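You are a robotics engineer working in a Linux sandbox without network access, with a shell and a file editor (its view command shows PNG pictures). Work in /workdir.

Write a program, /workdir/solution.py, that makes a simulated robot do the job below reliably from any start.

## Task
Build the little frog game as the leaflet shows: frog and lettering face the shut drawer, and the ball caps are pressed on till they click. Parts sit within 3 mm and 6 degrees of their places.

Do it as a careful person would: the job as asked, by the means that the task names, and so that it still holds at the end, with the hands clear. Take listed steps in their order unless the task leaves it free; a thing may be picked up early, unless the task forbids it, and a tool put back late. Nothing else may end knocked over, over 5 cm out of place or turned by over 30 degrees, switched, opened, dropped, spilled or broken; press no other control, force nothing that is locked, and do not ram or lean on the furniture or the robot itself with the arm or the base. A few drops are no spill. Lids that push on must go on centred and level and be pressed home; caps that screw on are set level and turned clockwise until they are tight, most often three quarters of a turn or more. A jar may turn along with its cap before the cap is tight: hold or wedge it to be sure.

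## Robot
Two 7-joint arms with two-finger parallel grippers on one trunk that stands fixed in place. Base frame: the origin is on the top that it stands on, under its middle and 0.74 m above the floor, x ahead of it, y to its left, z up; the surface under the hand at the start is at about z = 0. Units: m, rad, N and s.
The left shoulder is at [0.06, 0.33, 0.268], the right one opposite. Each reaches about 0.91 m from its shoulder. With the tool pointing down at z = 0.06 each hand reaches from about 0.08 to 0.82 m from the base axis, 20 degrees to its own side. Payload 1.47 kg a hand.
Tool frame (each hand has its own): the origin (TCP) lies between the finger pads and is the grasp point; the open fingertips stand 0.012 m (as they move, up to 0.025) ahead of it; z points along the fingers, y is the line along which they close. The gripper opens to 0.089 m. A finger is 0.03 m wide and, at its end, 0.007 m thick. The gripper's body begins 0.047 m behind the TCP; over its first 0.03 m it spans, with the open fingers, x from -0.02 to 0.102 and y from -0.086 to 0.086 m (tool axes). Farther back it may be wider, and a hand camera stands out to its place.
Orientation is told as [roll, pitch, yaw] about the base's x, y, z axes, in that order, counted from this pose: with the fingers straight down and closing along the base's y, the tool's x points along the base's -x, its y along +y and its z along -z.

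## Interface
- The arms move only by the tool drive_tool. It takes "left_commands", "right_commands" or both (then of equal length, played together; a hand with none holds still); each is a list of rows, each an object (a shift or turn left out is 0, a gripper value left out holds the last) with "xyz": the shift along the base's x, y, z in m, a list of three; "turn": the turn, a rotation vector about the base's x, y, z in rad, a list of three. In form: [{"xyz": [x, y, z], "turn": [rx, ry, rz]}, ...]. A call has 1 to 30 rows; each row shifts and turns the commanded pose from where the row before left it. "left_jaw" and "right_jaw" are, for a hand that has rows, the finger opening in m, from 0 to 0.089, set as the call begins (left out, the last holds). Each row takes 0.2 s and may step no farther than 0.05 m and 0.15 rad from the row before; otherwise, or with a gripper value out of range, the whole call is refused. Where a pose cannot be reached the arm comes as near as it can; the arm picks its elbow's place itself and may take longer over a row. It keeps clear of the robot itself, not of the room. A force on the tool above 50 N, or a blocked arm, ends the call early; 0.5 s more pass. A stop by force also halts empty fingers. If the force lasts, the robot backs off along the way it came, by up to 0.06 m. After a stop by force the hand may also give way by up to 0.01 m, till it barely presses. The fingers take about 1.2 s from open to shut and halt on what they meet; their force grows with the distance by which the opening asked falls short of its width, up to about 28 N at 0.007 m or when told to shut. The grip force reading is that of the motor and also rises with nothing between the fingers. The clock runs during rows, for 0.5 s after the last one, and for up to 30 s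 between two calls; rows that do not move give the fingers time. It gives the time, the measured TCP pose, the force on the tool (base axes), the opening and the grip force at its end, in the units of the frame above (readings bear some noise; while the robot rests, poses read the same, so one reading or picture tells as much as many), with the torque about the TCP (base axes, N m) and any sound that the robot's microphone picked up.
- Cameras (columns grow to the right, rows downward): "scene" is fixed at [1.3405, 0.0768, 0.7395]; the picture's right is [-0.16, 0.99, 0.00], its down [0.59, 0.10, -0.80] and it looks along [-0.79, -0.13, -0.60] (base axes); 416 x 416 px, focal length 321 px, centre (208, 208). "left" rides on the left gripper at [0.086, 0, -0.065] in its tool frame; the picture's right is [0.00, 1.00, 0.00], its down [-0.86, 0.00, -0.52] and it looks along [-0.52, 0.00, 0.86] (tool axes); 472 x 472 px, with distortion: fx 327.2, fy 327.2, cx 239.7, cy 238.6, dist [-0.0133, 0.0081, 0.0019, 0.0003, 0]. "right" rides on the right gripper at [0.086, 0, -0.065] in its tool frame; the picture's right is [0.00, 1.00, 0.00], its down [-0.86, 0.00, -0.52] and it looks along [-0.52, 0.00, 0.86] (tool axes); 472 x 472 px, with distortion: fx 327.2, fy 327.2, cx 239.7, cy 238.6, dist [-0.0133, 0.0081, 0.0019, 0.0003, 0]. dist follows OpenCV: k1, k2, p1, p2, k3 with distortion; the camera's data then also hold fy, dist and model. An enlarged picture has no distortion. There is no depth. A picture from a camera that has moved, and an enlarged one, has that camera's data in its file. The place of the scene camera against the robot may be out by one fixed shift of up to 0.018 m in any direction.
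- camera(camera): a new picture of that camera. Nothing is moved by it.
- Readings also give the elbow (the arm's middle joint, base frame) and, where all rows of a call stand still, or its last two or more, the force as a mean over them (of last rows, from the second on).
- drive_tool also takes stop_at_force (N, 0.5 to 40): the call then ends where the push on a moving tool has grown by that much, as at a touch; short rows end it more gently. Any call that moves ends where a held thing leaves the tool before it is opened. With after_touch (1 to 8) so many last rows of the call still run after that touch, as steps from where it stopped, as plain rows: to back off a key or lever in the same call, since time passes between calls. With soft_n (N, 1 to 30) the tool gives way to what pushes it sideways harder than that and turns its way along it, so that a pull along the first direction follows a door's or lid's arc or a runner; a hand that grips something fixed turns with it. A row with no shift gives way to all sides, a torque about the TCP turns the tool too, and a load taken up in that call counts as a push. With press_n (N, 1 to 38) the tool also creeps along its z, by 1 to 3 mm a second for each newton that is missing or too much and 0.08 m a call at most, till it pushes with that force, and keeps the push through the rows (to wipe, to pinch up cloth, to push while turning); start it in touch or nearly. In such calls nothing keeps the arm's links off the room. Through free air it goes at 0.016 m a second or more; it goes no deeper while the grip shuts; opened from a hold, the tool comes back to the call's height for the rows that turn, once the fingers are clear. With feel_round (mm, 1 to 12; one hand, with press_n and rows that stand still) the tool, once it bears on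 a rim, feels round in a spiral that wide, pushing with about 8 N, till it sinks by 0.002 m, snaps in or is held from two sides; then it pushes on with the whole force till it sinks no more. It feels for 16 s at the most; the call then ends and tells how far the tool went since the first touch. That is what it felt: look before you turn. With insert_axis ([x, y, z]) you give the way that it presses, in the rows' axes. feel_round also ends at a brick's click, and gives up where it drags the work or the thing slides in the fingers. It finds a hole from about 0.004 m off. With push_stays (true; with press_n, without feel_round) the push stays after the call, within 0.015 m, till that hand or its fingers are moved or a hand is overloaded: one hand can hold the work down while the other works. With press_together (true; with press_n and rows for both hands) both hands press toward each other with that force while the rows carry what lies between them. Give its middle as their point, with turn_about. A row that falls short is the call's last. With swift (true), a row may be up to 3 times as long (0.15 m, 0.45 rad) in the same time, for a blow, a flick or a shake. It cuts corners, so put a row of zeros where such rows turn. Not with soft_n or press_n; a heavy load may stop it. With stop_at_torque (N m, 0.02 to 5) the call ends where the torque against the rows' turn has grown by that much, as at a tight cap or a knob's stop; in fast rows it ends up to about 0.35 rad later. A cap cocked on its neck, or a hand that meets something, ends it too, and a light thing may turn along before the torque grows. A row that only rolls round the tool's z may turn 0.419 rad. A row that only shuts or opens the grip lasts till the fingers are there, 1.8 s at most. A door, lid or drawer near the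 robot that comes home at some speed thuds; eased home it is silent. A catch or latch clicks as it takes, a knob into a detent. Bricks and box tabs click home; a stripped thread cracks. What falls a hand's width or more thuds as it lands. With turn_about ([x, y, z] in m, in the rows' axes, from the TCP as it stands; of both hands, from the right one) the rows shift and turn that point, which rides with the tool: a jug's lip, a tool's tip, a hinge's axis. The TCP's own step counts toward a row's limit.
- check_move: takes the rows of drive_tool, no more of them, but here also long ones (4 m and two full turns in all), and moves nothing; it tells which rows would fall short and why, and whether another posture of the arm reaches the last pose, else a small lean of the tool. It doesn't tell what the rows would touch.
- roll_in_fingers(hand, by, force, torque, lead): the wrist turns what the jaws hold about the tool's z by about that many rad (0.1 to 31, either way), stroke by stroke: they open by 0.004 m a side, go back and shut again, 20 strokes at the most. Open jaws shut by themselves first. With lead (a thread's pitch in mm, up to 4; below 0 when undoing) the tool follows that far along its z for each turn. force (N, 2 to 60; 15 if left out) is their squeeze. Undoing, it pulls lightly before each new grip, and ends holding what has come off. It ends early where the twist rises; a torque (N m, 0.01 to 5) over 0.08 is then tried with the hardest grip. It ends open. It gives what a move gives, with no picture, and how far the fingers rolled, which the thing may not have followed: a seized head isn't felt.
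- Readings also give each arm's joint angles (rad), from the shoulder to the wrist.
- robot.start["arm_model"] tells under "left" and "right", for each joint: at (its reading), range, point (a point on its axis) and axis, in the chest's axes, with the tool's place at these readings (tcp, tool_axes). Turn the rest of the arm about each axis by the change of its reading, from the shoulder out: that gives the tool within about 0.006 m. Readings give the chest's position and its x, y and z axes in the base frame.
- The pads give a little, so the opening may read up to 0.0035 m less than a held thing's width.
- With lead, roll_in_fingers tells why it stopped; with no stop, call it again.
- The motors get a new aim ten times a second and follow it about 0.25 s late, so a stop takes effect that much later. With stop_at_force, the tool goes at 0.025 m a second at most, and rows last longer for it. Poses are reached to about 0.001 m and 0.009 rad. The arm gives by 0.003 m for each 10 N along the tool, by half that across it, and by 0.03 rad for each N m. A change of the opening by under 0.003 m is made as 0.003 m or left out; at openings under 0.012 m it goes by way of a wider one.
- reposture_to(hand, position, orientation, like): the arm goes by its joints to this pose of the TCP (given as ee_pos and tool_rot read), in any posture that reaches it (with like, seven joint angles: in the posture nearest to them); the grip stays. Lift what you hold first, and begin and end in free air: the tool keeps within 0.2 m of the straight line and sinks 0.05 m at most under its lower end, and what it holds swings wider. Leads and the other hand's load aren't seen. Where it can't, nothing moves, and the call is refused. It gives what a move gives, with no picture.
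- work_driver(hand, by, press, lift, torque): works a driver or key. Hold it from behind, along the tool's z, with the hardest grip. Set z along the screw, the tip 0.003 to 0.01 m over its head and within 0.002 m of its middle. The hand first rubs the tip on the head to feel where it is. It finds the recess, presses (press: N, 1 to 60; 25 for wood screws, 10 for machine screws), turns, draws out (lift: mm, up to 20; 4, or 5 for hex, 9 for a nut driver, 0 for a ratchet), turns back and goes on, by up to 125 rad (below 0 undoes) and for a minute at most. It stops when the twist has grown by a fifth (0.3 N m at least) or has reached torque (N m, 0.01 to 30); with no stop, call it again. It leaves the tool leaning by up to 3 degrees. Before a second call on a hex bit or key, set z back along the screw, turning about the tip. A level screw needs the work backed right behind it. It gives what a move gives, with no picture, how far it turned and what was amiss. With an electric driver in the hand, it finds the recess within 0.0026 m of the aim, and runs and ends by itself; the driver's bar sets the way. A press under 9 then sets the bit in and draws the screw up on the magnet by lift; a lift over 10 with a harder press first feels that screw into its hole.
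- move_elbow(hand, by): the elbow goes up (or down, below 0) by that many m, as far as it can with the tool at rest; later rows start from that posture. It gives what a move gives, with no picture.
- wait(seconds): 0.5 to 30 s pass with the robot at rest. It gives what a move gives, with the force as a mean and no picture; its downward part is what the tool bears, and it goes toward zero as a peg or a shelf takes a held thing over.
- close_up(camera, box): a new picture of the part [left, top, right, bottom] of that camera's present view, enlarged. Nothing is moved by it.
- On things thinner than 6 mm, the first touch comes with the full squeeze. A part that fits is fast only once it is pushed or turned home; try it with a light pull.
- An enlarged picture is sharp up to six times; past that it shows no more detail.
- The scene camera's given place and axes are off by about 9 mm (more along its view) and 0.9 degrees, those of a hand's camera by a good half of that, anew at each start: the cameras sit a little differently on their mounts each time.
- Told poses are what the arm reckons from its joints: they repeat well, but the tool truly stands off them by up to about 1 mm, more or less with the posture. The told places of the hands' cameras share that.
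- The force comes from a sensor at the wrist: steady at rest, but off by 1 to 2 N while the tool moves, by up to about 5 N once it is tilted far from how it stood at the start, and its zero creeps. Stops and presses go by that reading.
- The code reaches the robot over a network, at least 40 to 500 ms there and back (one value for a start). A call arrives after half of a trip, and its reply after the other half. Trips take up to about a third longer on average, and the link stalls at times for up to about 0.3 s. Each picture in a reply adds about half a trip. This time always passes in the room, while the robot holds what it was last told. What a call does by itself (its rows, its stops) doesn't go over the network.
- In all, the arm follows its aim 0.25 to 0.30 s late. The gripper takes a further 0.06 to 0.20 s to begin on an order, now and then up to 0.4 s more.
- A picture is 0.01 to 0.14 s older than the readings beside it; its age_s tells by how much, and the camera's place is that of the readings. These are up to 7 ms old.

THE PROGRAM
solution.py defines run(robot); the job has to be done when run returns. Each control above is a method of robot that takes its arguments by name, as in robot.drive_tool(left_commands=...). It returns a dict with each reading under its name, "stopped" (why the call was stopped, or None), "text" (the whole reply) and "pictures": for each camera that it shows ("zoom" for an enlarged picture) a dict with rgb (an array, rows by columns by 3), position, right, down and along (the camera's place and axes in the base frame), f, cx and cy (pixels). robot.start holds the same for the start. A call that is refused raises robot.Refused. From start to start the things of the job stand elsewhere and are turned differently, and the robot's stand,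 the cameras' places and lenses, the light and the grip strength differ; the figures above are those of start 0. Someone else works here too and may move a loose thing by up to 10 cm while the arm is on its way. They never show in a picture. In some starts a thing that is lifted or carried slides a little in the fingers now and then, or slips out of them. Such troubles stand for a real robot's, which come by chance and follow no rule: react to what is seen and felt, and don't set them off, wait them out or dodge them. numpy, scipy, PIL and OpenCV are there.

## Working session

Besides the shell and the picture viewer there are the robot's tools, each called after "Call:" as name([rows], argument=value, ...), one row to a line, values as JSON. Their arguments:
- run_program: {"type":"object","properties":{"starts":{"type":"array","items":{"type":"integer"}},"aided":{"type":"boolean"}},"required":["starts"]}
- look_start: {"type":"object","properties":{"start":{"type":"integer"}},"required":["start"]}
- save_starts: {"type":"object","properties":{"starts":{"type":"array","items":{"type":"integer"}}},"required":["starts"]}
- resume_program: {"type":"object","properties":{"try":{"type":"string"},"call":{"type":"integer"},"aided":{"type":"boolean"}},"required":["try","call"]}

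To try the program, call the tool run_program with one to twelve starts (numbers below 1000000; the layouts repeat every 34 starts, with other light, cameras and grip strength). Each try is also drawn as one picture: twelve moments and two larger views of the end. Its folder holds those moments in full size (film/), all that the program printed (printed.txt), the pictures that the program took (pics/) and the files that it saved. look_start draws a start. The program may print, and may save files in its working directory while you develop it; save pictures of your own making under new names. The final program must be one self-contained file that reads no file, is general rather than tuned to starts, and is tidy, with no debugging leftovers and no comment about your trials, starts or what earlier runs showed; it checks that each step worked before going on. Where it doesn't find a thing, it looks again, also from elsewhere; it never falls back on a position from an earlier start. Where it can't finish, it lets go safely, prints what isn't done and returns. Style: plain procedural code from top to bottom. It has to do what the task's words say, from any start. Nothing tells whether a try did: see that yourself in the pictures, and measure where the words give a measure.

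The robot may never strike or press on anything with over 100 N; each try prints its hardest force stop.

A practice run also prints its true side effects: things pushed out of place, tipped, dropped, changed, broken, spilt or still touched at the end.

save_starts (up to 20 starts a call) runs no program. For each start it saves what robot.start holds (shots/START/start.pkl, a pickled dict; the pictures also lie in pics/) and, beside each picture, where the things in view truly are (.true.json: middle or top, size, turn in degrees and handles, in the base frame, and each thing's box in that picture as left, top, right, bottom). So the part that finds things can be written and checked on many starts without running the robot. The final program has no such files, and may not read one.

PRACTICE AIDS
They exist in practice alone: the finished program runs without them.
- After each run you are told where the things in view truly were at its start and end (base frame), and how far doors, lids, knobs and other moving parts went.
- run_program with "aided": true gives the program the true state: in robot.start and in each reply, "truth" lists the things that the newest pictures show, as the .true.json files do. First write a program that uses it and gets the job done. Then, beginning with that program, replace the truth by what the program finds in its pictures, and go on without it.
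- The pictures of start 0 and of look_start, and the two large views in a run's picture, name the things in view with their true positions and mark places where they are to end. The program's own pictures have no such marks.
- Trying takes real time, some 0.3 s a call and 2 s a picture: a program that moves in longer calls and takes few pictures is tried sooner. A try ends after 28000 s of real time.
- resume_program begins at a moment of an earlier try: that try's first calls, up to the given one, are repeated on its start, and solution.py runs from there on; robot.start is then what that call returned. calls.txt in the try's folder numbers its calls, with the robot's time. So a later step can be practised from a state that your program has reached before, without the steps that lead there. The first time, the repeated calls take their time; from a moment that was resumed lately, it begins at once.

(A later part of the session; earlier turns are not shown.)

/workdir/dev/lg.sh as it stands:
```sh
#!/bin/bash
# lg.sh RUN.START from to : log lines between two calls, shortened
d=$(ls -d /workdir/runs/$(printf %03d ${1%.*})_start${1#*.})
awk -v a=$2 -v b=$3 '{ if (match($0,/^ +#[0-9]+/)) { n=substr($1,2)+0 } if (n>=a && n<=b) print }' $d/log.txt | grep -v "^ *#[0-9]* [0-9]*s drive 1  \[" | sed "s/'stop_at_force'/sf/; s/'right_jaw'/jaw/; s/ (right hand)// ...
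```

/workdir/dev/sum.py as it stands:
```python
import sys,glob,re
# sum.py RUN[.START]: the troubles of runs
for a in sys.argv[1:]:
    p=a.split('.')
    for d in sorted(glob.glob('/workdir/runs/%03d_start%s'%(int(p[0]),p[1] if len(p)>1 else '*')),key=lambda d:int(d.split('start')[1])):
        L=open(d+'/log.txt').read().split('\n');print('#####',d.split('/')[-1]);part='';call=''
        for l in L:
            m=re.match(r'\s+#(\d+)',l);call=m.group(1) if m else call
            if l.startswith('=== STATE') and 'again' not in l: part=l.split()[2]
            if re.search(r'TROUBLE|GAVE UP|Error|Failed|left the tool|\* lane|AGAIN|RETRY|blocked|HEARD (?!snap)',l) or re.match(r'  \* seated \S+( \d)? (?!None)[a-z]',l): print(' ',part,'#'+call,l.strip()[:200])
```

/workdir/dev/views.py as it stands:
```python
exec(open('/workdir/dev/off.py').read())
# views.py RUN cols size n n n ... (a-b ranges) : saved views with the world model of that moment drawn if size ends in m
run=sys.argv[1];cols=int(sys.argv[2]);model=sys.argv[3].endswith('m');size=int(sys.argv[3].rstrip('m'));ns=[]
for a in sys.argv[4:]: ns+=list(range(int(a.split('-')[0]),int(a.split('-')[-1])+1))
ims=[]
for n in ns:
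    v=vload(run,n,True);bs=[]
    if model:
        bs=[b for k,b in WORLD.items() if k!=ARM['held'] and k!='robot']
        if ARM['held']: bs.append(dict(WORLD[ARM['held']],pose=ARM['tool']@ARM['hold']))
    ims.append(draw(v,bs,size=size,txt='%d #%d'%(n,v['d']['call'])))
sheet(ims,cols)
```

Call:
run_program(starts=[56,57,58,59,60,61,62,63,64,65,66,67], aided=true)

```text
start 56: the program ran to its end; ended at 1034 s after 419 calls; force stops 0; side effects: none; picture: runs/036_start56/film.png
truly, at the start (base frame, m): game case middle [0.408, -0.129, 0.089], turned -150.0 degrees; back board middle [0.138, 0.004, 0.07], turned 135.0 degrees; side board middle [0.173, 0.039, 0.053], turned 135.0 degrees; side board middle [0.209, 0.074, 0.053], turned 135.0 degrees; frog middle [0.528, -0.408, 0.033], turned 176.0 degrees; mill post middle [0.368, 0.092, 0.03], turned 135.0 degrees; bridge middle [0.283, 0.177, 0.033], turned -135.0 degrees; mill post middle [0.332, 0.127, 0.03], turned 135.0 degrees; bridge middle [0.23, 0.23, 0.033], turned -135.0 degrees; mill wheel middle [0.622, -0.066, 0.015], turned 28.0 degrees; score drawer middle [0.724, -0.295, 0.019], turned 143.0 degrees; ball cap middle [0.624, -0.529, 0.013], turned 131.0 degrees; ball cap middle [0.636, -0.464, 0.013], turned 73.0 degrees; leaflet middle [0.395, -0.536, 0.133], turned 135.0 degrees
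truly, at the end (base frame, m): game case middle [0.445, -0.169, 0.089], turned 156.0 degrees; back board middle [0.405, -0.26, 0.124], turned 156.0 degrees; side board middle [0.546, -0.213, 0.107], turned -114.0 degrees; side board middle [0.346, -0.126, 0.107], turned -114.0 degrees; frog middle [0.445, -0.169, 0.091], turned 156.0 degrees; mill post middle [0.495, -0.121, 0.072], turned -24.0 degrees; bridge middle [0.507, -0.198, 0.075], turned 156.0 degrees; mill post middle [0.448, -0.1, 0.072], turned 156.0 degrees; bridge middle [0.383, -0.143, 0.075], turned 156.0 degrees; mill wheel middle [0.473, -0.111, 0.088], turned -24.0 degrees; score drawer middle [0.457, -0.143, 0.027], turned 156.0 degrees; ball cap middle [0.505, -0.305, 0.186], turned -67.0 degrees; ball cap middle [0.304, -0.216, 0.186], turned 126.0 degrees

start 57: the program ran to its end; ended at 879 s after 340 calls; force stops 0; side effects: none; picture: runs/036_start57/film.png
truly, at the start (base frame, m): game case middle [0.446, -0.055, 0.089], turned -117.0 degrees; back board middle [0.138, 0.074, 0.07], turned 135.0 degrees; side board middle [0.173, 0.11, 0.053], turned 135.0 degrees; side board middle [0.209, 0.145, 0.053], turned 135.0 degrees; frog middle [0.724, -0.494, 0.033], turned -92.0 degrees; mill post middle [0.368, 0.163, 0.03], turned 135.0 degrees; bridge middle [0.283, 0.247, 0.033], turned -135.0 degrees; mill post middle [0.332, 0.198, 0.03], turned 135.0 degrees; bridge middle [0.23, 0.301, 0.033], turned -135.0 degrees; mill wheel middle [0.594, -0.391, 0.015], turned 157.0 degrees; score drawer middle [0.696, -0.209, 0.019], turned 135.0 degrees; ball cap middle [0.546, -0.322, 0.013], turned 50.0 degrees; ball cap middle [0.747, -0.386, 0.013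], turned -8.0 degrees; leaflet middle [0.377, -0.498, 0.133], turned 124.0 degrees
truly, at the end (base frame, m): game case middle [0.415, -0.113, 0.089], turned 150.0 degrees; back board middle [0.365, -0.199, 0.124], turned 150.0 degrees; side board middle [0.51, -0.168, 0.107], turned -120.0 degrees; side board middle [0.321, -0.058, 0.107], turned -121.0 degrees; frog middle [0.416, -0.112, 0.091], turned 150.0 degrees; mill post middle [0.47, -0.071, 0.072], turned 150.0 degrees; bridge middle [0.473, -0.149, 0.075], turned -30.0 degrees; mill post middle [0.426, -0.045, 0.072], turned 150.0 degrees; bridge middle [0.355, -0.08, 0.075], turned -30.0 degrees; mill wheel middle [0.448, -0.058, 0.088], turned -31.0 degrees; score drawer middle [0.428, -0.088, 0.027], turned 150.0 degrees; ball cap middle [0.459, -0.255, 0.186], turned -75.0 degrees; ball cap middle [0.269, -0.144, 0.186], turned 109.0 degrees

start 58: the program ran to its end; ended at 791 s after 305 calls; force stops 0; side effects: none; picture: runs/036_start58/film.png
truly, at the start (base frame, m): game case middle [0.398, -0.127, 0.089], turned 123.0 degrees; back board middle [0.138, 0.004, 0.07], turned 135.0 degrees; side board middle [0.173, 0.039, 0.053], turned 135.0 degrees; side board middle [0.209, 0.074, 0.053], turned 135.0 degrees; frog middle [0.529, -0.359, 0.033], turned -2.0 degrees; mill post middle [0.368, 0.092, 0.03], turned 135.0 degrees; bridge middle [0.283, 0.177, 0.033], turned -135.0 degrees; mill post middle [0.332, 0.127, 0.03], turned 135.0 degrees; bridge middle [0.23, 0.23, 0.033], turned -135.0 degrees; mill wheel middle [0.273, -0.328, 0.015], turned 27.0 degrees; score drawer middle [0.685, -0.259, 0.019], turned -40.0 degrees; ball cap middle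 [0.596, -0.467, 0.013], turned -125.0 degrees; ball cap middle [0.694, -0.457, 0.013], turned 45.0 degrees; leaflet middle [0.457, -0.603, 0.133], turned 138.0 degrees
truly, at the end (base frame, m): game case middle [0.398, -0.127, 0.089], turned 123.0 degrees; back board middle [0.315, -0.181, 0.124], turned 123.0 degrees; side board middle [0.458, -0.219, 0.107], turned -147.0 degrees; side board middle [0.338, -0.036, 0.107], turned -147.0 degrees; frog middle [0.399, -0.126, 0.091], turned 123.0 degrees; mill post middle [0.465, -0.113, 0.072], turned 123.0 degrees; bridge middle [0.433, -0.185, 0.075], turned 123.0 degrees; mill post middle [0.437, -0.07, 0.072], turned 123.0 degrees; bridge middle [0.359, -0.071, 0.075], turned -57.0 degrees; mill wheel middle [0.451, -0.093, 0.088], turned -57.0 degrees; score drawer middle [0.422, -0.112, 0.027], turned 123.0 degrees; ball cap middle [0.374, -0.274, 0.186], turned -51.0 degrees; ball cap middle [0.254, -0.09, 0.186], turned -172.0 degrees

start 59: the program ran to its end; ended at 866 s after 368 calls; force stops 0; side effects: none; picture: runs/036_start59/film.png
truly, at the start (base frame, m): game case middle [0.377, -0.131, 0.089], turned 140.0 degrees; back board middle [0.138, 0.004, 0.07], turned 135.0 degrees; side board middle [0.173, 0.039, 0.053], turned 135.0 degrees; side board middle [0.209, 0.074, 0.053], turned 135.0 degrees; frog middle [0.47, -0.319, 0.033], turned -27.0 degrees; mill post middle [0.368, 0.092, 0.03], turned 135.0 degrees; bridge middle [0.283, 0.177, 0.033], turned -135.0 degrees; mill post middle [0.332, 0.127, 0.03], turned 135.0 degrees; bridge middle [0.23, 0.23, 0.033], turned -135.0 degrees; mill wheel middle [0.621, -0.547, 0.015], turned 112.0 degrees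; score drawer middle [0.71, -0.27, 0.019], turned 32.0 degrees; ball cap middle [0.503, -0.453, 0.013], turned -37.0 degrees; ball cap middle [0.52, -0.53, 0.013], turned -59.0 degrees; leaflet middle [0.352, -0.583, 0.133], turned 135.0 degrees
truly, at the end (base frame, m): game case middle [0.377, -0.131, 0.089], turned 140.0 degrees; back board middle [0.314, -0.207, 0.124], turned 140.0 degrees; side board middle [0.46, -0.2, 0.107], turned -130.0 degrees; side board middle [0.294, -0.061, 0.107], turned -130.0 degrees; frog middle [0.378, -0.129, 0.091], turned 140.0 degrees; mill post middle [0.438, -0.098, 0.072], turned 140.0 degrees; bridge middle [0.428, -0.176, 0.075], turned -40.0 degrees; mill post middle [0.398, -0.065, 0.072], turned 140.0 degrees; bridge middle [0.323, -0.088, 0.075], turned 140.0 degrees; mill wheel middle [0.419, -0.082, 0.088], turned 140.0 degrees; score drawer middle [0.395, -0.109, 0.027], turned 140.0 degrees; ball cap middle [0.228, -0.137, 0.186], turned 3.0 degrees; ball cap middle [0.397, -0.278, 0.186], turned -88.0 degrees

start 60: the program ran to its end; ended at 850 s after 317 calls; force stops 0; side effects: none; picture: runs/036_start60/film.png
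truly, at the start (base frame, m): game case middle [0.45, -0.069, 0.089], turned 116.0 degrees; back board middle [0.138, 0.074, 0.07], turned 135.0 degrees; side board middle [0.173, 0.11, 0.053], turned 135.0 degrees; side board middle [0.209, 0.145, 0.053], turned 135.0 degrees; frog middle [0.659, -0.482, 0.033], turned 148.0 degrees; mill post middle [0.368, 0.163, 0.03], turned 135.0 degrees; bridge middle [0.283, 0.247, 0.033], turned -135.0 degrees; mill post middle [0.332, 0.198, 0.03], turned 135.0 degrees; bridge middle [0.23, 0.301, 0.033], turned -135.0 degrees; mill wheel middle [0.477, -0.332, 0.015], turned -74.0 degrees; score drawer middle [0.696, -0.236, 0.019], turned 138.0 degrees; ball cap middle [0.836, -0.316, 0.013], turned 8.0 degrees; ball cap middle [0.346, -0.264, 0.013], turned -71.0 degrees; leaflet middle [0.415, -0.527, 0.133], turned 136.0 degrees
truly, at the end (base frame, m): game case middle [0.413, -0.11, 0.089], turned 130.0 degrees; back board middle [0.338, -0.174, 0.124], turned 130.0 degrees; side board middle [0.484, -0.193, 0.107], turned -140.0 degrees; side board middle [0.344, -0.027, 0.107], turned -140.0 degrees; frog middle [0.415, -0.109, 0.091], turned 130.0 degrees; mill post middle [0.479, -0.089, 0.072], turned 130.0 degrees; bridge middle [0.456, -0.164, 0.075], turned -50.0 degrees; mill post middle [0.446, -0.049, 0.072], turned 130.0 degrees; bridge middle [0.369, -0.059, 0.075], turned -50.0 degrees; mill wheel middle [0.463, -0.068, 0.088], turned -50.0 degrees; score drawer middle [0.435, -0.092, 0.027], turned 130.0 degrees; ball cap middle [0.266, -0.09, 0.186], turned 103.0 degrees; ball cap middle [0.407, -0.259, 0.186], turned -47.0 degrees

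start 61: the program ran to its end; ended at 1166 s after 401 calls; force stops 0; side effects: none; picture: runs/036_start61/film.png
truly, at the start (base frame, m): game case middle [0.478, -0.027, 0.089], turned 42.0 degrees; back board middle [0.138, 0.074, 0.07], turned 135.0 degrees; side board middle [0.173, 0.11, 0.053], turned 135.0 degrees; side board middle [0.209, 0.145, 0.053], turned 135.0 degrees; frog middle [0.346, -0.283, 0.033], turned -70.0 degrees; mill post middle [0.368, 0.163, 0.03], turned 135.0 degrees; bridge middle [0.283, 0.247, 0.033], turned -135.0 degrees; mill post middle [0.332, 0.198, 0.03], turned 135.0 degrees; bridge middle [0.23, 0.301, 0.033], turned -135.0 degrees; mill wheel middle [0.641, -0.516, 0.015], turned -174.0 degrees; score drawer middle [0.723, -0.223, 0.019], turned 137.0 degrees; ball cap middle [0.663, -0.401, 0.013], turned 129.0 degrees; ball cap middle [0.487, -0.379, 0.013], turned 84.0 degrees; leaflet middle [0.354, -0.521, 0.133], turned 133.0 degrees
truly, at the end (base frame, m): game case middle [0.478, -0.027, 0.089], turned 42.0 degrees; back board middle [0.138, 0.074, 0.07], turned 135.0 degrees; side board middle [0.173, 0.11, 0.053], turned 135.0 degrees; side board middle [0.209, 0.145, 0.053], turned 135.0 degrees; frog middle [0.479, -0.028, 0.091], turned 42.0 degrees; mill post middle [0.399, 0.074, 0.006], turned 28.0 degrees; bridge middle [0.427, -0.072, 0.075], turned 42.0 degrees; mill post middle [0.332, 0.198, 0.03], turned 135.0 degrees; bridge middle [0.528, 0.02, 0.075], turned -138.0 degrees; mill wheel middle [0.641, -0.516, 0.015], turned -174.0 degrees; score drawer middle [0.497, -0.049, 0.027], turned 42.0 degrees; ball cap middle [0.663, -0.401, 0.013], turned 129.0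 degrees; ball cap middle [0.487, -0.379, 0.013], turned 84.0 degrees
gave up post 1

start 62: the program ran to its end; ended at 638 s after 247 calls; force stops 0; side effects: none; picture: runs/036_start62/film.png
truly, at the start (base frame, m): game case middle [0.47, -0.102, 0.089], turned 72.0 degrees; back board middle [0.138, 0.004, 0.07], turned 135.0 degrees; side board middle [0.173, 0.039, 0.053], turned 135.0 degrees; side board middle [0.209, 0.074, 0.053], turned 135.0 degrees; frog middle [0.362, -0.303, 0.033], turned -124.0 degrees; mill post middle [0.368, 0.092, 0.03], turned 135.0 degrees; bridge middle [0.283, 0.177, 0.033], turned -135.0 degrees; mill post middle [0.332, 0.127, 0.03], turned 135.0 degrees; bridge middle [0.23, 0.23, 0.033], turned -135.0 degrees; mill wheel middle [0.648, -0.546, 0.015], turned -135.0 degrees; score drawer middle [0.716, -0.273, 0.019], turned 44.0 degrees; ball cap middle [0.572, -0.522, 0.013], turned 77.0 degrees; ball cap middle [0.756, -0.46, 0.013], turned 139.0 degrees; leaflet middle [0.378, -0.581, 0.133], turned 135.0 degrees
truly, at the end (base frame, m): game case middle [0.47, -0.102, 0.089], turned 72.0 degrees; back board middle [0.376, -0.071, 0.124], turned 72.0 degrees; side board middle [0.437, -0.206, 0.107], turned 162.0 degrees; side board middle [0.298, 0.1, 0.018], turned 135.0 degrees; frog middle [0.47, -0.102, 0.091], turned 72.0 degrees; mill post middle [0.523, -0.146, 0.072], turned 72.0 degrees; bridge middle [0.447, -0.166, 0.075], turned 72.0 degrees; mill post middle [0.539, -0.097, 0.072], turned 72.0 degrees; bridge middle [0.489, -0.036, 0.075], turned -108.0 degrees; mill wheel middle [0.531, -0.122, 0.088], turned 71.0 degrees; score drawer middle [0.497, -0.11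, 0.027], turned 72.0 degrees; ball cap middle [0.572, -0.522, 0.013], turned 77.0 degrees; ball cap middle [0.756, -0.46, 0.013], turned 139.0 degrees
gave up side 2

start 63: the program ran to its end; ended at 736 s after 297 calls; force stops 0; side effects: none; picture: runs/036_start63/film.png
truly, at the start (base frame, m): game case middle [0.509, -0.073, 0.089], turned 118.0 degrees; back board middle [0.173, 0.039, 0.07], turned 135.0 degrees; side board middle [0.209, 0.074, 0.053], turned 135.0 degrees; side board middle [0.244, 0.11, 0.053], turned 135.0 degrees; frog middle [0.47, -0.307, 0.033], turned 8.0 degrees; mill post middle [0.403, 0.127, 0.03], turned 135.0 degrees; bridge middle [0.318, 0.212, 0.033], turned -135.0 degrees; mill post middle [0.368, 0.163, 0.03], turned 135.0 degrees; bridge middle [0.265, 0.265, 0.033], turned -135.0 degrees; mill wheel middle [0.614, -0.448, 0.015], turned -10.0 degrees; score drawer middle [0.711, -0.289, 0.019], turned -54.0 degrees; ball cap middle [0.723, -0.509, 0.013], turned 96.0 degrees; ball cap middle [0.525, -0.357, 0.013], turned 65.0 degrees; leaflet middle [0.432, -0.537, 0.133], turned 128.0 degrees
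truly, at the end (base frame, m): game case middle [0.463, -0.11, 0.089], turned 75.0 degrees; back board middle [0.367, -0.085, 0.124], turned 75.0 degrees; side board middle [0.436, -0.216, 0.107], turned 165.0 degrees; side board middle [0.492, -0.006, 0.107], turned 165.0 degrees; frog middle [0.465, -0.111, 0.091], turned 75.0 degrees; mill post middle [0.519, -0.153, 0.072], turned -105.0 degrees; bridge middle [0.444, -0.176, 0.075], turned -105.0 degrees; mill post middle [0.532, -0.102, 0.072], turned 75.0 degrees; bridge middle [0.479, -0.044, 0.075], turned -105.0 degrees; mill wheel middle [0.525, -0.127, 0.088], turned -105.0 degrees; score drawer middle [0.491, -0.117, 0.027], turned 75.0 degrees; ball cap middle [0.338, -0.19, 0.186], turned -105.0 degrees; ball cap middle [0.396, 0.022, 0.186], turned 120.0 degrees

start 64: the program ran to its end; ended at 849 s after 313 calls; force stops 0; side effects: none; picture: runs/036_start64/film.png
truly, at the start (base frame, m): game case middle [0.445, -0.088, 0.089], turned -150.0 degrees; back board middle [0.103, 0.039, 0.07], turned 135.0 degrees; side board middle [0.138, 0.074, 0.053], turned 135.0 degrees; side board middle [0.173, 0.11, 0.053], turned 135.0 degrees; frog middle [0.423, -0.347, 0.033], turned 135.0 degrees; mill post middle [0.332, 0.127, 0.03], turned 135.0 degrees; bridge middle [0.247, 0.212, 0.033], turned -135.0 degrees; mill post middle [0.297, 0.163, 0.03], turned 135.0 degrees; bridge middle [0.194, 0.265, 0.033], turned -135.0 degrees; mill wheel middle [0.519, -0.406, 0.015], turned 35.0 degrees; score drawer middle [0.669, -0.294, 0.019], turned 131.0 degrees; ball cap middle [0.652, -0.535, 0.013], turned -145.0 degrees; ball cap middle [0.572, -0.527, 0.013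], turned -156.0 degrees; leaflet middle [0.391, -0.574, 0.133], turned 131.0 degrees
truly, at the end (base frame, m): game case middle [0.435, -0.109, 0.089], turned 156.0 degrees; back board middle [0.396, -0.199, 0.124], turned 156.0 degrees; side board middle [0.535, -0.153, 0.107], turned -114.0 degrees; side board middle [0.336, -0.064, 0.107], turned -114.0 degrees; frog middle [0.435, -0.107, 0.091], turned 155.0 degrees; mill post middle [0.485, -0.06, 0.072], turned -24.0 degrees; bridge middle [0.496, -0.138, 0.075], turned 156.0 degrees; mill post middle [0.438, -0.039, 0.072], turned -24.0 degrees; bridge middle [0.372, -0.082, 0.075], turned -24.0 degrees; mill wheel middle [0.461, -0.05, 0.088], turned -24.0 degrees; score drawer middle [0.448, -0.083, 0.027], turned 156.0 degrees; ball cap middle [0.495, -0.245, 0.186], turned -71.0 degrees; ball cap middle [0.294, -0.155, 0.186], turned 123.0 degrees

start 65: the program ran to its end; ended at 736 s after 284 calls; force stops 0; side effects: none; picture: runs/036_start65/film.png
truly, at the start (base frame, m): game case middle [0.417, -0.086, 0.089], turned 149.0 degrees; back board middle [0.138, 0.074, 0.07], turned 135.0 degrees; side board middle [0.173, 0.11, 0.053], turned 135.0 degrees; side board middle [0.209, 0.145, 0.053], turned 135.0 degrees; frog middle [0.484, -0.398, 0.033], turned -22.0 degrees; mill post middle [0.368, 0.163, 0.03], turned 135.0 degrees; bridge middle [0.283, 0.247, 0.033], turned -135.0 degrees; mill post middle [0.332, 0.198, 0.03], turned 135.0 degrees; bridge middle [0.23, 0.301, 0.033], turned -135.0 degrees; mill wheel middle [0.676, -0.481, 0.015], turned -121.0 degrees; score drawer middle [0.745, -0.288, 0.019], turned -138.0 degrees; ball cap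 middle [0.63, -0.387, 0.013], turned -177.0 degrees; ball cap middle [0.587, -0.183, 0.013], turned -76.0 degrees; leaflet middle [0.378, -0.549, 0.133], turned 135.0 degrees
truly, at the end (base frame, m): game case middle [0.417, -0.086, 0.089], turned 149.0 degrees; back board middle [0.367, -0.17, 0.124], turned 149.0 degrees; side board middle [0.511, -0.141, 0.107], turned -121.0 degrees; side board middle [0.323, -0.029, 0.107], turned -121.0 degrees; frog middle [0.417, -0.085, 0.091], turned 149.0 degrees; mill post middle [0.472, -0.044, 0.072], turned 149.0 degrees; bridge middle [0.474, -0.122, 0.075], turned 149.0 degrees; mill post middle [0.427, -0.017, 0.072], turned 149.0 degrees; bridge middle [0.358, -0.052, 0.075], turned -31.0 degrees; mill wheel middle [0.451, -0.031, 0.088], turned -30.0 degrees; score drawer middle [0.431, -0.061, 0.027], turned 149.0 degrees; ball cap middle [0.46, -0.228, 0.186], turned 176.0 degrees; ball cap middle [0.271, -0.115, 0.186], turned 177.0 degrees

start 66: the program ran to its end; ended at 791 s after 309 calls; force stops 0; side effects: none; picture: runs/036_start66/film.png
truly, at the start (base frame, m): game case middle [0.465, -0.05, 0.089], turned -48.0 degrees; back board middle [0.138, 0.074, 0.07], turned 135.0 degrees; side board middle [0.173, 0.11, 0.053], turned 135.0 degrees; side board middle [0.209, 0.145, 0.053], turned 135.0 degrees; frog middle [0.357, -0.185, 0.033], turned 135.0 degrees; mill post middle [0.368, 0.163, 0.03], turned 135.0 degrees; bridge middle [0.283, 0.247, 0.033], turned -135.0 degrees; mill post middle [0.332, 0.198, 0.03], turned 135.0 degrees; bridge middle [0.23, 0.301, 0.033], turned -135.0 degrees; mill wheel middle [0.581, -0.211, 0.015], turned -19.0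 degrees; score drawer middle [0.796, -0.308, 0.019], turned -46.0 degrees; ball cap middle [0.4, -0.294, 0.013], turned 120.0 degrees; ball cap middle [0.495, -0.314, 0.013], turned -27.0 degrees; leaflet middle [0.412, -0.527, 0.133], turned 138.0 degrees
truly, at the end (base frame, m): game case middle [0.505, -0.02, 0.089], turned -57.0 degrees; back board middle [0.588, 0.034, 0.124], turned -57.0 degrees; side board middle [0.445, 0.071, 0.107], turned 33.0 degrees; side board middle [0.565, -0.111, 0.107], turned 33.0 degrees; frog middle [0.505, -0.021, 0.091], turned -57.0 degrees; mill post middle [0.437, -0.033, 0.072], turned 124.0 degrees; bridge middle [0.469, 0.039, 0.075], turned 124.0 degrees; mill post middle [0.465, -0.076, 0.072], turned 123.0 degrees; bridge middle [0.544, -0.075, 0.075], turned 123.0 degrees; mill wheel middle [0.452, -0.055, 0.088], turned 123.0 degrees; score drawer middle [0.481, -0.035, 0.027], turned -57.0 degrees; ball cap middle [0.528, 0.127, 0.186], turned 155.0 degrees; ball cap middle [0.649, -0.057, 0.186], turned -71.0 degrees

start 67: the program ran to its end; ended at 822 s after 326 calls; force stops 0; side effects: none; picture: runs/036_start67/film.png
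truly, at the start (base frame, m): game case middle [0.419, -0.063, 0.089], turned -131.0 degrees; back board middle [0.138, 0.074, 0.07], turned 135.0 degrees; side board middle [0.173, 0.11, 0.053], turned 135.0 degrees; side board middle [0.209, 0.145, 0.053], turned 135.0 degrees; frog middle [0.487, -0.249, 0.033], turned 158.0 degrees; mill post middle [0.368, 0.163, 0.03], turned 135.0 degrees; bridge middle [0.283, 0.247, 0.033], turned -135.0 degrees; mill post middle [0.332, 0.198, 0.03], turned 135.0 degrees; bridge middle [0.23, 0.301, 0.033], turned -135.0 degrees; mill wheel middle [0.342, -0.248, 0.015], turned -66.0 degrees; score drawer middle [0.725, -0.224, 0.019], turned 137.0 degrees; ball cap middle [0.657, -0.425, 0.013], turned -51.0 degrees; ball cap middle [0.625, -0.368, 0.013], turned 65.0 degrees
truly, at the end (base frame, m): game case middle [0.415, -0.105, 0.089], turned 147.0 degrees; back board middle [0.361, -0.188, 0.124], turned 147.0 degrees; side board middle [0.507, -0.165, 0.107], turned -123.0 degrees; side board middle [0.325, -0.045, 0.107], turned -123.0 degrees; frog middle [0.416, -0.104, 0.091], turned 146.0 degrees; mill post middle [0.472, -0.066, 0.072], turned 147.0 degrees; bridge middle [0.471, -0.144, 0.075], turned 147.0 degrees; mill post middle [0.429, -0.037, 0.072], turned -33.0 degrees; bridge middle [0.357, -0.069, 0.075], turned -33.0 degrees; mill wheel middle [0.45, -0.051, 0.088], turned -34.0 degrees; score drawer middle [0.431, -0.081, 0.027], turned 147.0 degrees; ball cap middle [0.268, -0.129, 0.186], turned 177.0 degrees; ball cap middle [0.452, -0.249, 0.186], turned -77.0 degrees
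```

```bash
cd /workdir; python dev/sum.py 36 | grep -v "AGAIN examined\|\* AGAIN [a-z 12]*$" | cut -c1-170
```

```text
##### 036_start56
  drawer #33 * lane 12 [-14.8  54.6   0.    0.    0.  -55. ] ['wheel']
  drawer #65 * lane 1 [0. 0. 0. 0. 0. 0.] []
  drawer #71 * AGAIN found drawer [ 765.  -176.7    0.     0.    -0.   142.2] moved [-5.9 53.7]
##### 036_start57
  drawer #25 * lane 20 [ 58.2  -3.8   0.   -0.   -0.  -95. ] []
  drawer #41 * lane 7 [-10.3   9.7   0.    0.    0.  -30. ] []
  drawer #56 * lane 1 [ 0.  0.  0.  0.  0. -0.] []
  wheel #194 * AGAIN found wheel [ 632.  -333.1   13.6   -0.1   -0.1  156.6] moved [36.8 58.2]
##### 036_start58
  drawer #28 * lane 1 [ 0.  0.  0.  0.  0. -0.] []
  drawer #37 #37 93s drive 1 {'stop_at_force': 15} [ 625.7 -277.    61.2] F [ 0.  -0.2 -0.2] w 0.0 j [-0.4  2.2] stopped in row 1 (right hand): the held thing left the to
  drawer #37 * TROUBLE the drawer slipped from the fingers
  drawer #42 * AGAIN found drawer [ 633.7 -323.3    0.1   -0.     0.   -39. ] moved [ 0.6 -1.9]
  drawer #42 * lane 1 [ 0.  0.  0.  0.  0. -0.] []
##### 036_start59
  drawer #25 * lane 1 [ 0. -0.  0.  0.  0.  0.] []
  cap2 #326 #326 780s drive 30  [ 484.1 -369.6  218.3] F [ 0.3 -0.6 -0.3] w 0.0 j [-0.2  0.5] stopped in row 7 (right hand): the held thing left the tool; the commanded p
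  cap2 #326 * TROUBLE the hand was stopped in row 7 (right hand): the held thing left the tool; the commanded pose is now the measured one
  cap2 #338 * AGAIN found cap 2 [ 480.6 -399.9   12.4  -29.   -88.3  -34.3] moved [ 21.7 -42. ]
##### 036_start60
  drawer #25 * lane 5 [-18.4  53.5   0.    0.    0.   15. ] ['cap 1']
  drawer #58 * lane 1 [0. 0. 0. 0. 0. 0.] []
##### 036_start61
  drawer #25 * lane 1 [ 0. -0.  0.  0.  0. -0.] []
  frog #76 * AGAIN found frog [ 335.4 -217.3   -0.1   -0.1    0.   -70.3] moved [-12.3  64. ]
  bridge1 #100 #100 244s drive 12  [358.8 160.  161.4] F [ 0.3 -0.2 -0.3] w 0.0 j [0.1 0.3] stopped in row 5 (right hand): the held thing left the tool; the commanded pos
  bridge1 #100 * TROUBLE the hand was stopped in row 5 (right hand): the held thing left the tool; the commanded pose is now the measured one
  bridge1 #112 * AGAIN found bridge 1 [ 251.2  177.    45.3 -158.   -63.3  -28.7] moved [-106.6   16.2]
  bridge1 #147 * TROUBLE the bridge 1 could not be gripped
  bridge1 #184 * AGAIN found bridge 1 [ 623.5 -265.7   44.5    9.1 -168.7    1. ] moved [41.6  4.8]
  bridge1 #214 * AGAIN found bridge 1 [ 576.1 -283.9    6.    41.7  100.9  100.9] moved [-0.7 -0.7]
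  post1 #255 #255 813s drive 20  [443.   65.3 146.6] F [ 0.5  0.2 -0.2] w 0.0 j [-0.1  0.6] stopped in row 9 (right hand): the held thing left the tool; the commanded pos
  post1 #255 * TROUBLE the hand was stopped in row 9 (right hand): the held thing left the tool; the commanded pose is now the measured one
  post1 #389 * TROUBLE the post 1 was not found again
  post1 #400 * AGAIN found post 1 [295.1  70.1   5.5  59.2 -71.1   4.4] moved [-147.1    4.1]
  post1 #400 * TROUBLE there is no way to move the post 1
  post1 #400 * TROUBLE there is no way to move the post 1
  post1 #400 * TROUBLE there is no way to move the post 1
  post1 #400 * TROUBLE there is no way to move the post 1
  post1 #400 * TROUBLE there is no way to move the post 1
  post1 #400 * TROUBLE there is no way to move the post 1
  post1 #400 * TROUBLE there is no way to move the post 1
  post1 #400 * TROUBLE there is no way to move the post 1
  post1 #400 * TROUBLE there is no way to move the post 1
  post1 #400 * TROUBLE there is no way to move the post 1
  post1 #401 * GAVE UP post 1 there is no way to move the post 1 [(array([399.,  74.,   6.]), 28.0, 90), (array([332., 198.,  30.]), 135.0, 0)]
##### 036_start62
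  drawer #26 * lane 1 [0. 0. 0. 0. 0. 0.] []
  side2 #234 #234 613s drive 14  [349.9  71.8 279.5] F [-0.1  0.4 -0.1] w 0.0 j [ 0.2 -1.7] stopped in row 10 (right hand): the held thing left the tool; the commanded po
  side2 #234 * TROUBLE the hand was stopped in row 10 (right hand): the held thing left the tool; the commanded pose is now the measured one
  side2 #246 * AGAIN found side 2 [263.8  66.7   0.1  32.8  79.8 114.5] moved [-102.    6.]
  side2 #246 * TROUBLE there is no way to move the side 2
  side2 #246 * TROUBLE there is no way to move the side 2
  side2 #246 * TROUBLE there is no way to move the side 2
  side2 #246 * TROUBLE there is no way to move the side 2
  side2 #246 * TROUBLE there is no way to move the side 2
  side2 #246 * TROUBLE there is no way to move the side 2
  side2 #246 * TROUBLE there is no way to move the side 2
  side2 #246 * TROUBLE there is no way to move the side 2
  side2 #246 * TROUBLE there is no way to move the side 2
  side2 #246 * TROUBLE there is no way to move the side 2
  side2 #246 * TROUBLE there is no way to move the side 2
  side2 #247 * GAVE UP side 2 there is no way to move the side 2 [(array([ 437., -206.,  107.]), 162.0, 0), (array([298., 100.,  18.]), 135.0, 71)]
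##### 036_start63
  drawer #25 * lane 10 [-12.   62.9   0.    0.    0.  -45. ] ['frog']
  drawer #58 * lane 1 [-0.  0.  0.  0.  0.  0.] []
##### 036_start64
  drawer #25 * lane 12 [ 18.7  12.3   0.    0.    0.  -55. ] []
  drawer #41 * lane 1 [-0. -0.  0.  0.  0.  0.] []
##### 036_start65
  drawer #25 * lane 1 [0. 0. 0. 0. 0. 0.] []
  cap1 #236 * AGAIN found cap 1 [ 613.9 -318.6   12.8    3.2  -91.    -1.6] moved [-34.8  67.8]
##### 036_start66
  drawer #25 * lane 5 [ -3.4  56.5   0.    0.    0.  -10. ] ['frog']
  drawer #41 * AGAIN found frog [ 285.6 -260.8   -0.8    0.    -0.2  129.6] moved [-67.6 -73.9]
  drawer #74 * lane 1 [0. 0. 0. 0. 0. 0.] []
##### 036_start67
  drawer #25 * lane 23 [ 28.2  -2.1   0.    0.    0.  -90. ] ['frog', 'wheel']
  drawer #77 * lane 5 [ 20.   45.8   0.    0.    0.  -20. ] []
  drawer #91 * lane 1 [ 0.  0.  0.  0.  0. -0.] []
```

```bash
cd /workdir; dev/lg.sh 36.62 222 247 "refit"; dev/lg.sh 36.61 245 300 "drive\|move_" | head -50; python dev/views.py 36.62 3 480m $(grep -E "^ *#2(3[5-9]|4[0-6]) view" runs/036_start62/log.txt | awk '{print $3}')
```

```text
 #222 586s drive 21 {sf: 5} [418.9 -199.7 125.7] F [0.1 0.4 0.3] w 5.9 j [-0.3 -2.4] stopped in row 21: FORCE
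 * follow [-1. -0.3 1. 0.1 0.2 -0.3]
 #223 588s drive 2 {jaw: 0.014} [419.2 -199.8 125.6] F [0.2 0.2 -0.3] w 13.9 j [-0.3 -2.5] 
 #225 592s drive 4 {sf: 15} [419.6 -200.6 181. ] F [0.3 0.2 -0.6] w 13.9 j [-0.3 -2.4] 
 #226 view 61 right
 * seat side 1 1 0.94 76 [-0. -0.1 -0. 0. 0. -0.3]
=== STATE side2 call 226
 * grasp side 2 0.03 [20. -0. 64.7 -180. -0. 0. ] 20
 #227 597s drive 13 {jaw: 0.02} [194.7 87.4 239.6] F [0.2 0.4 -0.3] w 20.1 j [0.3 -1.1] 
 #228 602s drive 3 {sf: 10, jaw: 0.02} [195. 87.3 138.3] F [0.1 0.2 -0.1] w 20.1 j [0.3 -1.1] 
 #229 view 62 right
 * confirm side 2 0.94 [1.2 0. -0. 0.1 -0. 0.1]
 #230 606s drive 3 {sf: 5} [194.9 87.4 69.7] F [0.3 0.3 -0.2] w 20.1 j [0.3 -1. ] 
 #231 608s drive 2 {jaw: 0.0} [194.8 87.2 69.8] F [0.1 0.1 0.7] w 5.9 j [0.3 -1. ] 
 #233 611s drive 1 {sf: 15} [194.4 87.7 94.9] F [0.2 0.1 -0.8] w 5.9 j [0.3 -1.1] 
 #234 613s drive 14 [349.9 71.8 279.5] F [-0.1 0.4 -0.1] w 0.0 j [0.2 -1.7] stopped in row 10: the held thing left the tool
 * TROUBLE the hand was stopped in row 10: the held thing left the tool
 #235 614s drive 2 {jaw: 0.0} [350. 71.8 279.6] F [0.6 0.3 0. ] w 0.0 j [0.2 -1.7] 
 * AGAIN side 2
=== STATE again236 call 236
 #237 621s drive 22 {jaw: 0.089} [455.3 51. 308.9] F [0.1 0.1 -0.2] w 88.3 j [0. 0.9] 
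 #238 view 63 right
 #239 view 64 scene
 #240 624s drive 9 {jaw: 0.089} [339.5 34.1 310.5] F [0.2 -0.1 -0.5] w 88.3 j [0.1 1.9] 
 #241 view 65 right
 #242 629s drive 17 {jaw: 0.089} [332.5 191.3 308.9] F [0. -0.3 -0.3] w 88.3 j [0.2 0. ] 
 #243 view 66 right
 #244 634s drive 17 {jaw: 0.089} [200. 106.9 310.7] F [0. 0.1 -0.5] w 88.3 j [0.4 -1.9] 
 #245 view 67 right
 #246 view 68 scene
 * AGAIN examined [290. 110. 35.] 0.94 0.98
 * AGAIN found side 2 [263.8 66.7 0.1 32.8 79.8 114.5] moved [-102. 6.]
 * TROUBLE there is no way to move the side 2
 * TROUBLE there is no way to move the side 2
 * TROUBLE there is no way to move the side 2
 * TROUBLE there is no way to move the side 2
 * TROUBLE there is no way to move the side 2
 * TROUBLE there is no way to move the side 2
 * TROUBLE there is no way to move the side 2
 * TROUBLE there is no way to move the side 2
 * TROUBLE there is no way to move the side 2
 * TROUBLE there is no way to move the side 2
 * TROUBLE there is no way to move the side 2
 #247 view 69 right
 * GAVE UP side 2 there is no way to move the side 2 [(array([437., -206., 107.]), 162.0, 0), (array([298., 100., 18.]), 135.0, 71)]
Stopped: there is no way to move the side 2.
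Not done: side 2, cap 1, cap 2.
=== END
 #247 view 69 right
 * refit case right 0.96 321 [0.1 0. 0. -0. 0. 0. ]
 * seat bridge 2 1 0.81 107 [-1.2 0.2 -0. 0. -0. -0.3]
=== STATE post1 call 247
 * grasp post 1 -0.0 [-0. 0. 40.9 127.3 -127.3 0. ] 26
 #250 view 70 right
 * refit peg rack right 0.93 138 [-0.1 -0.8 -0.4 0. 0. -0. ]
 * confirm post 1 0.93 [0.1 -0.5 -0.1 0.1 -0. 0.1]
 * TROUBLE the hand was stopped in row 9: the held thing left the tool
 * AGAIN post 1
=== STATE again257 call 257
 #259 view 71 right
 #260 view 72 scene
 #262 view 73 right
 #264 view 74 right
 #266 view 75 right
 #267 view 76 scene
 * AGAIN examined [290. 45. 6.] 0.33 0.35
 #269 view 77 right
 #270 view 78 scene
 #272 view 79 right
 #274 view 80 right
 #276 view 81 right
 #277 view 82 scene
 * AGAIN examined [390. 70. 6.] 0.52 0.24
 #280 view 83 right
 #282 view 84 right
 #284 view 85 right
 #286 view 86 right
 #287 view 87 scene
 * AGAIN examined [345. 20. 6.] 0.53 0.26
 #289 view 88 right
 #291 view 89 right
 #293 view 90 right
 #295 view 91 right
 #296 view 92 scene
 * AGAIN examined [445. 105. 6.] 0.48 0.18
 #298 view 93 right
 #300 view 94 right
```

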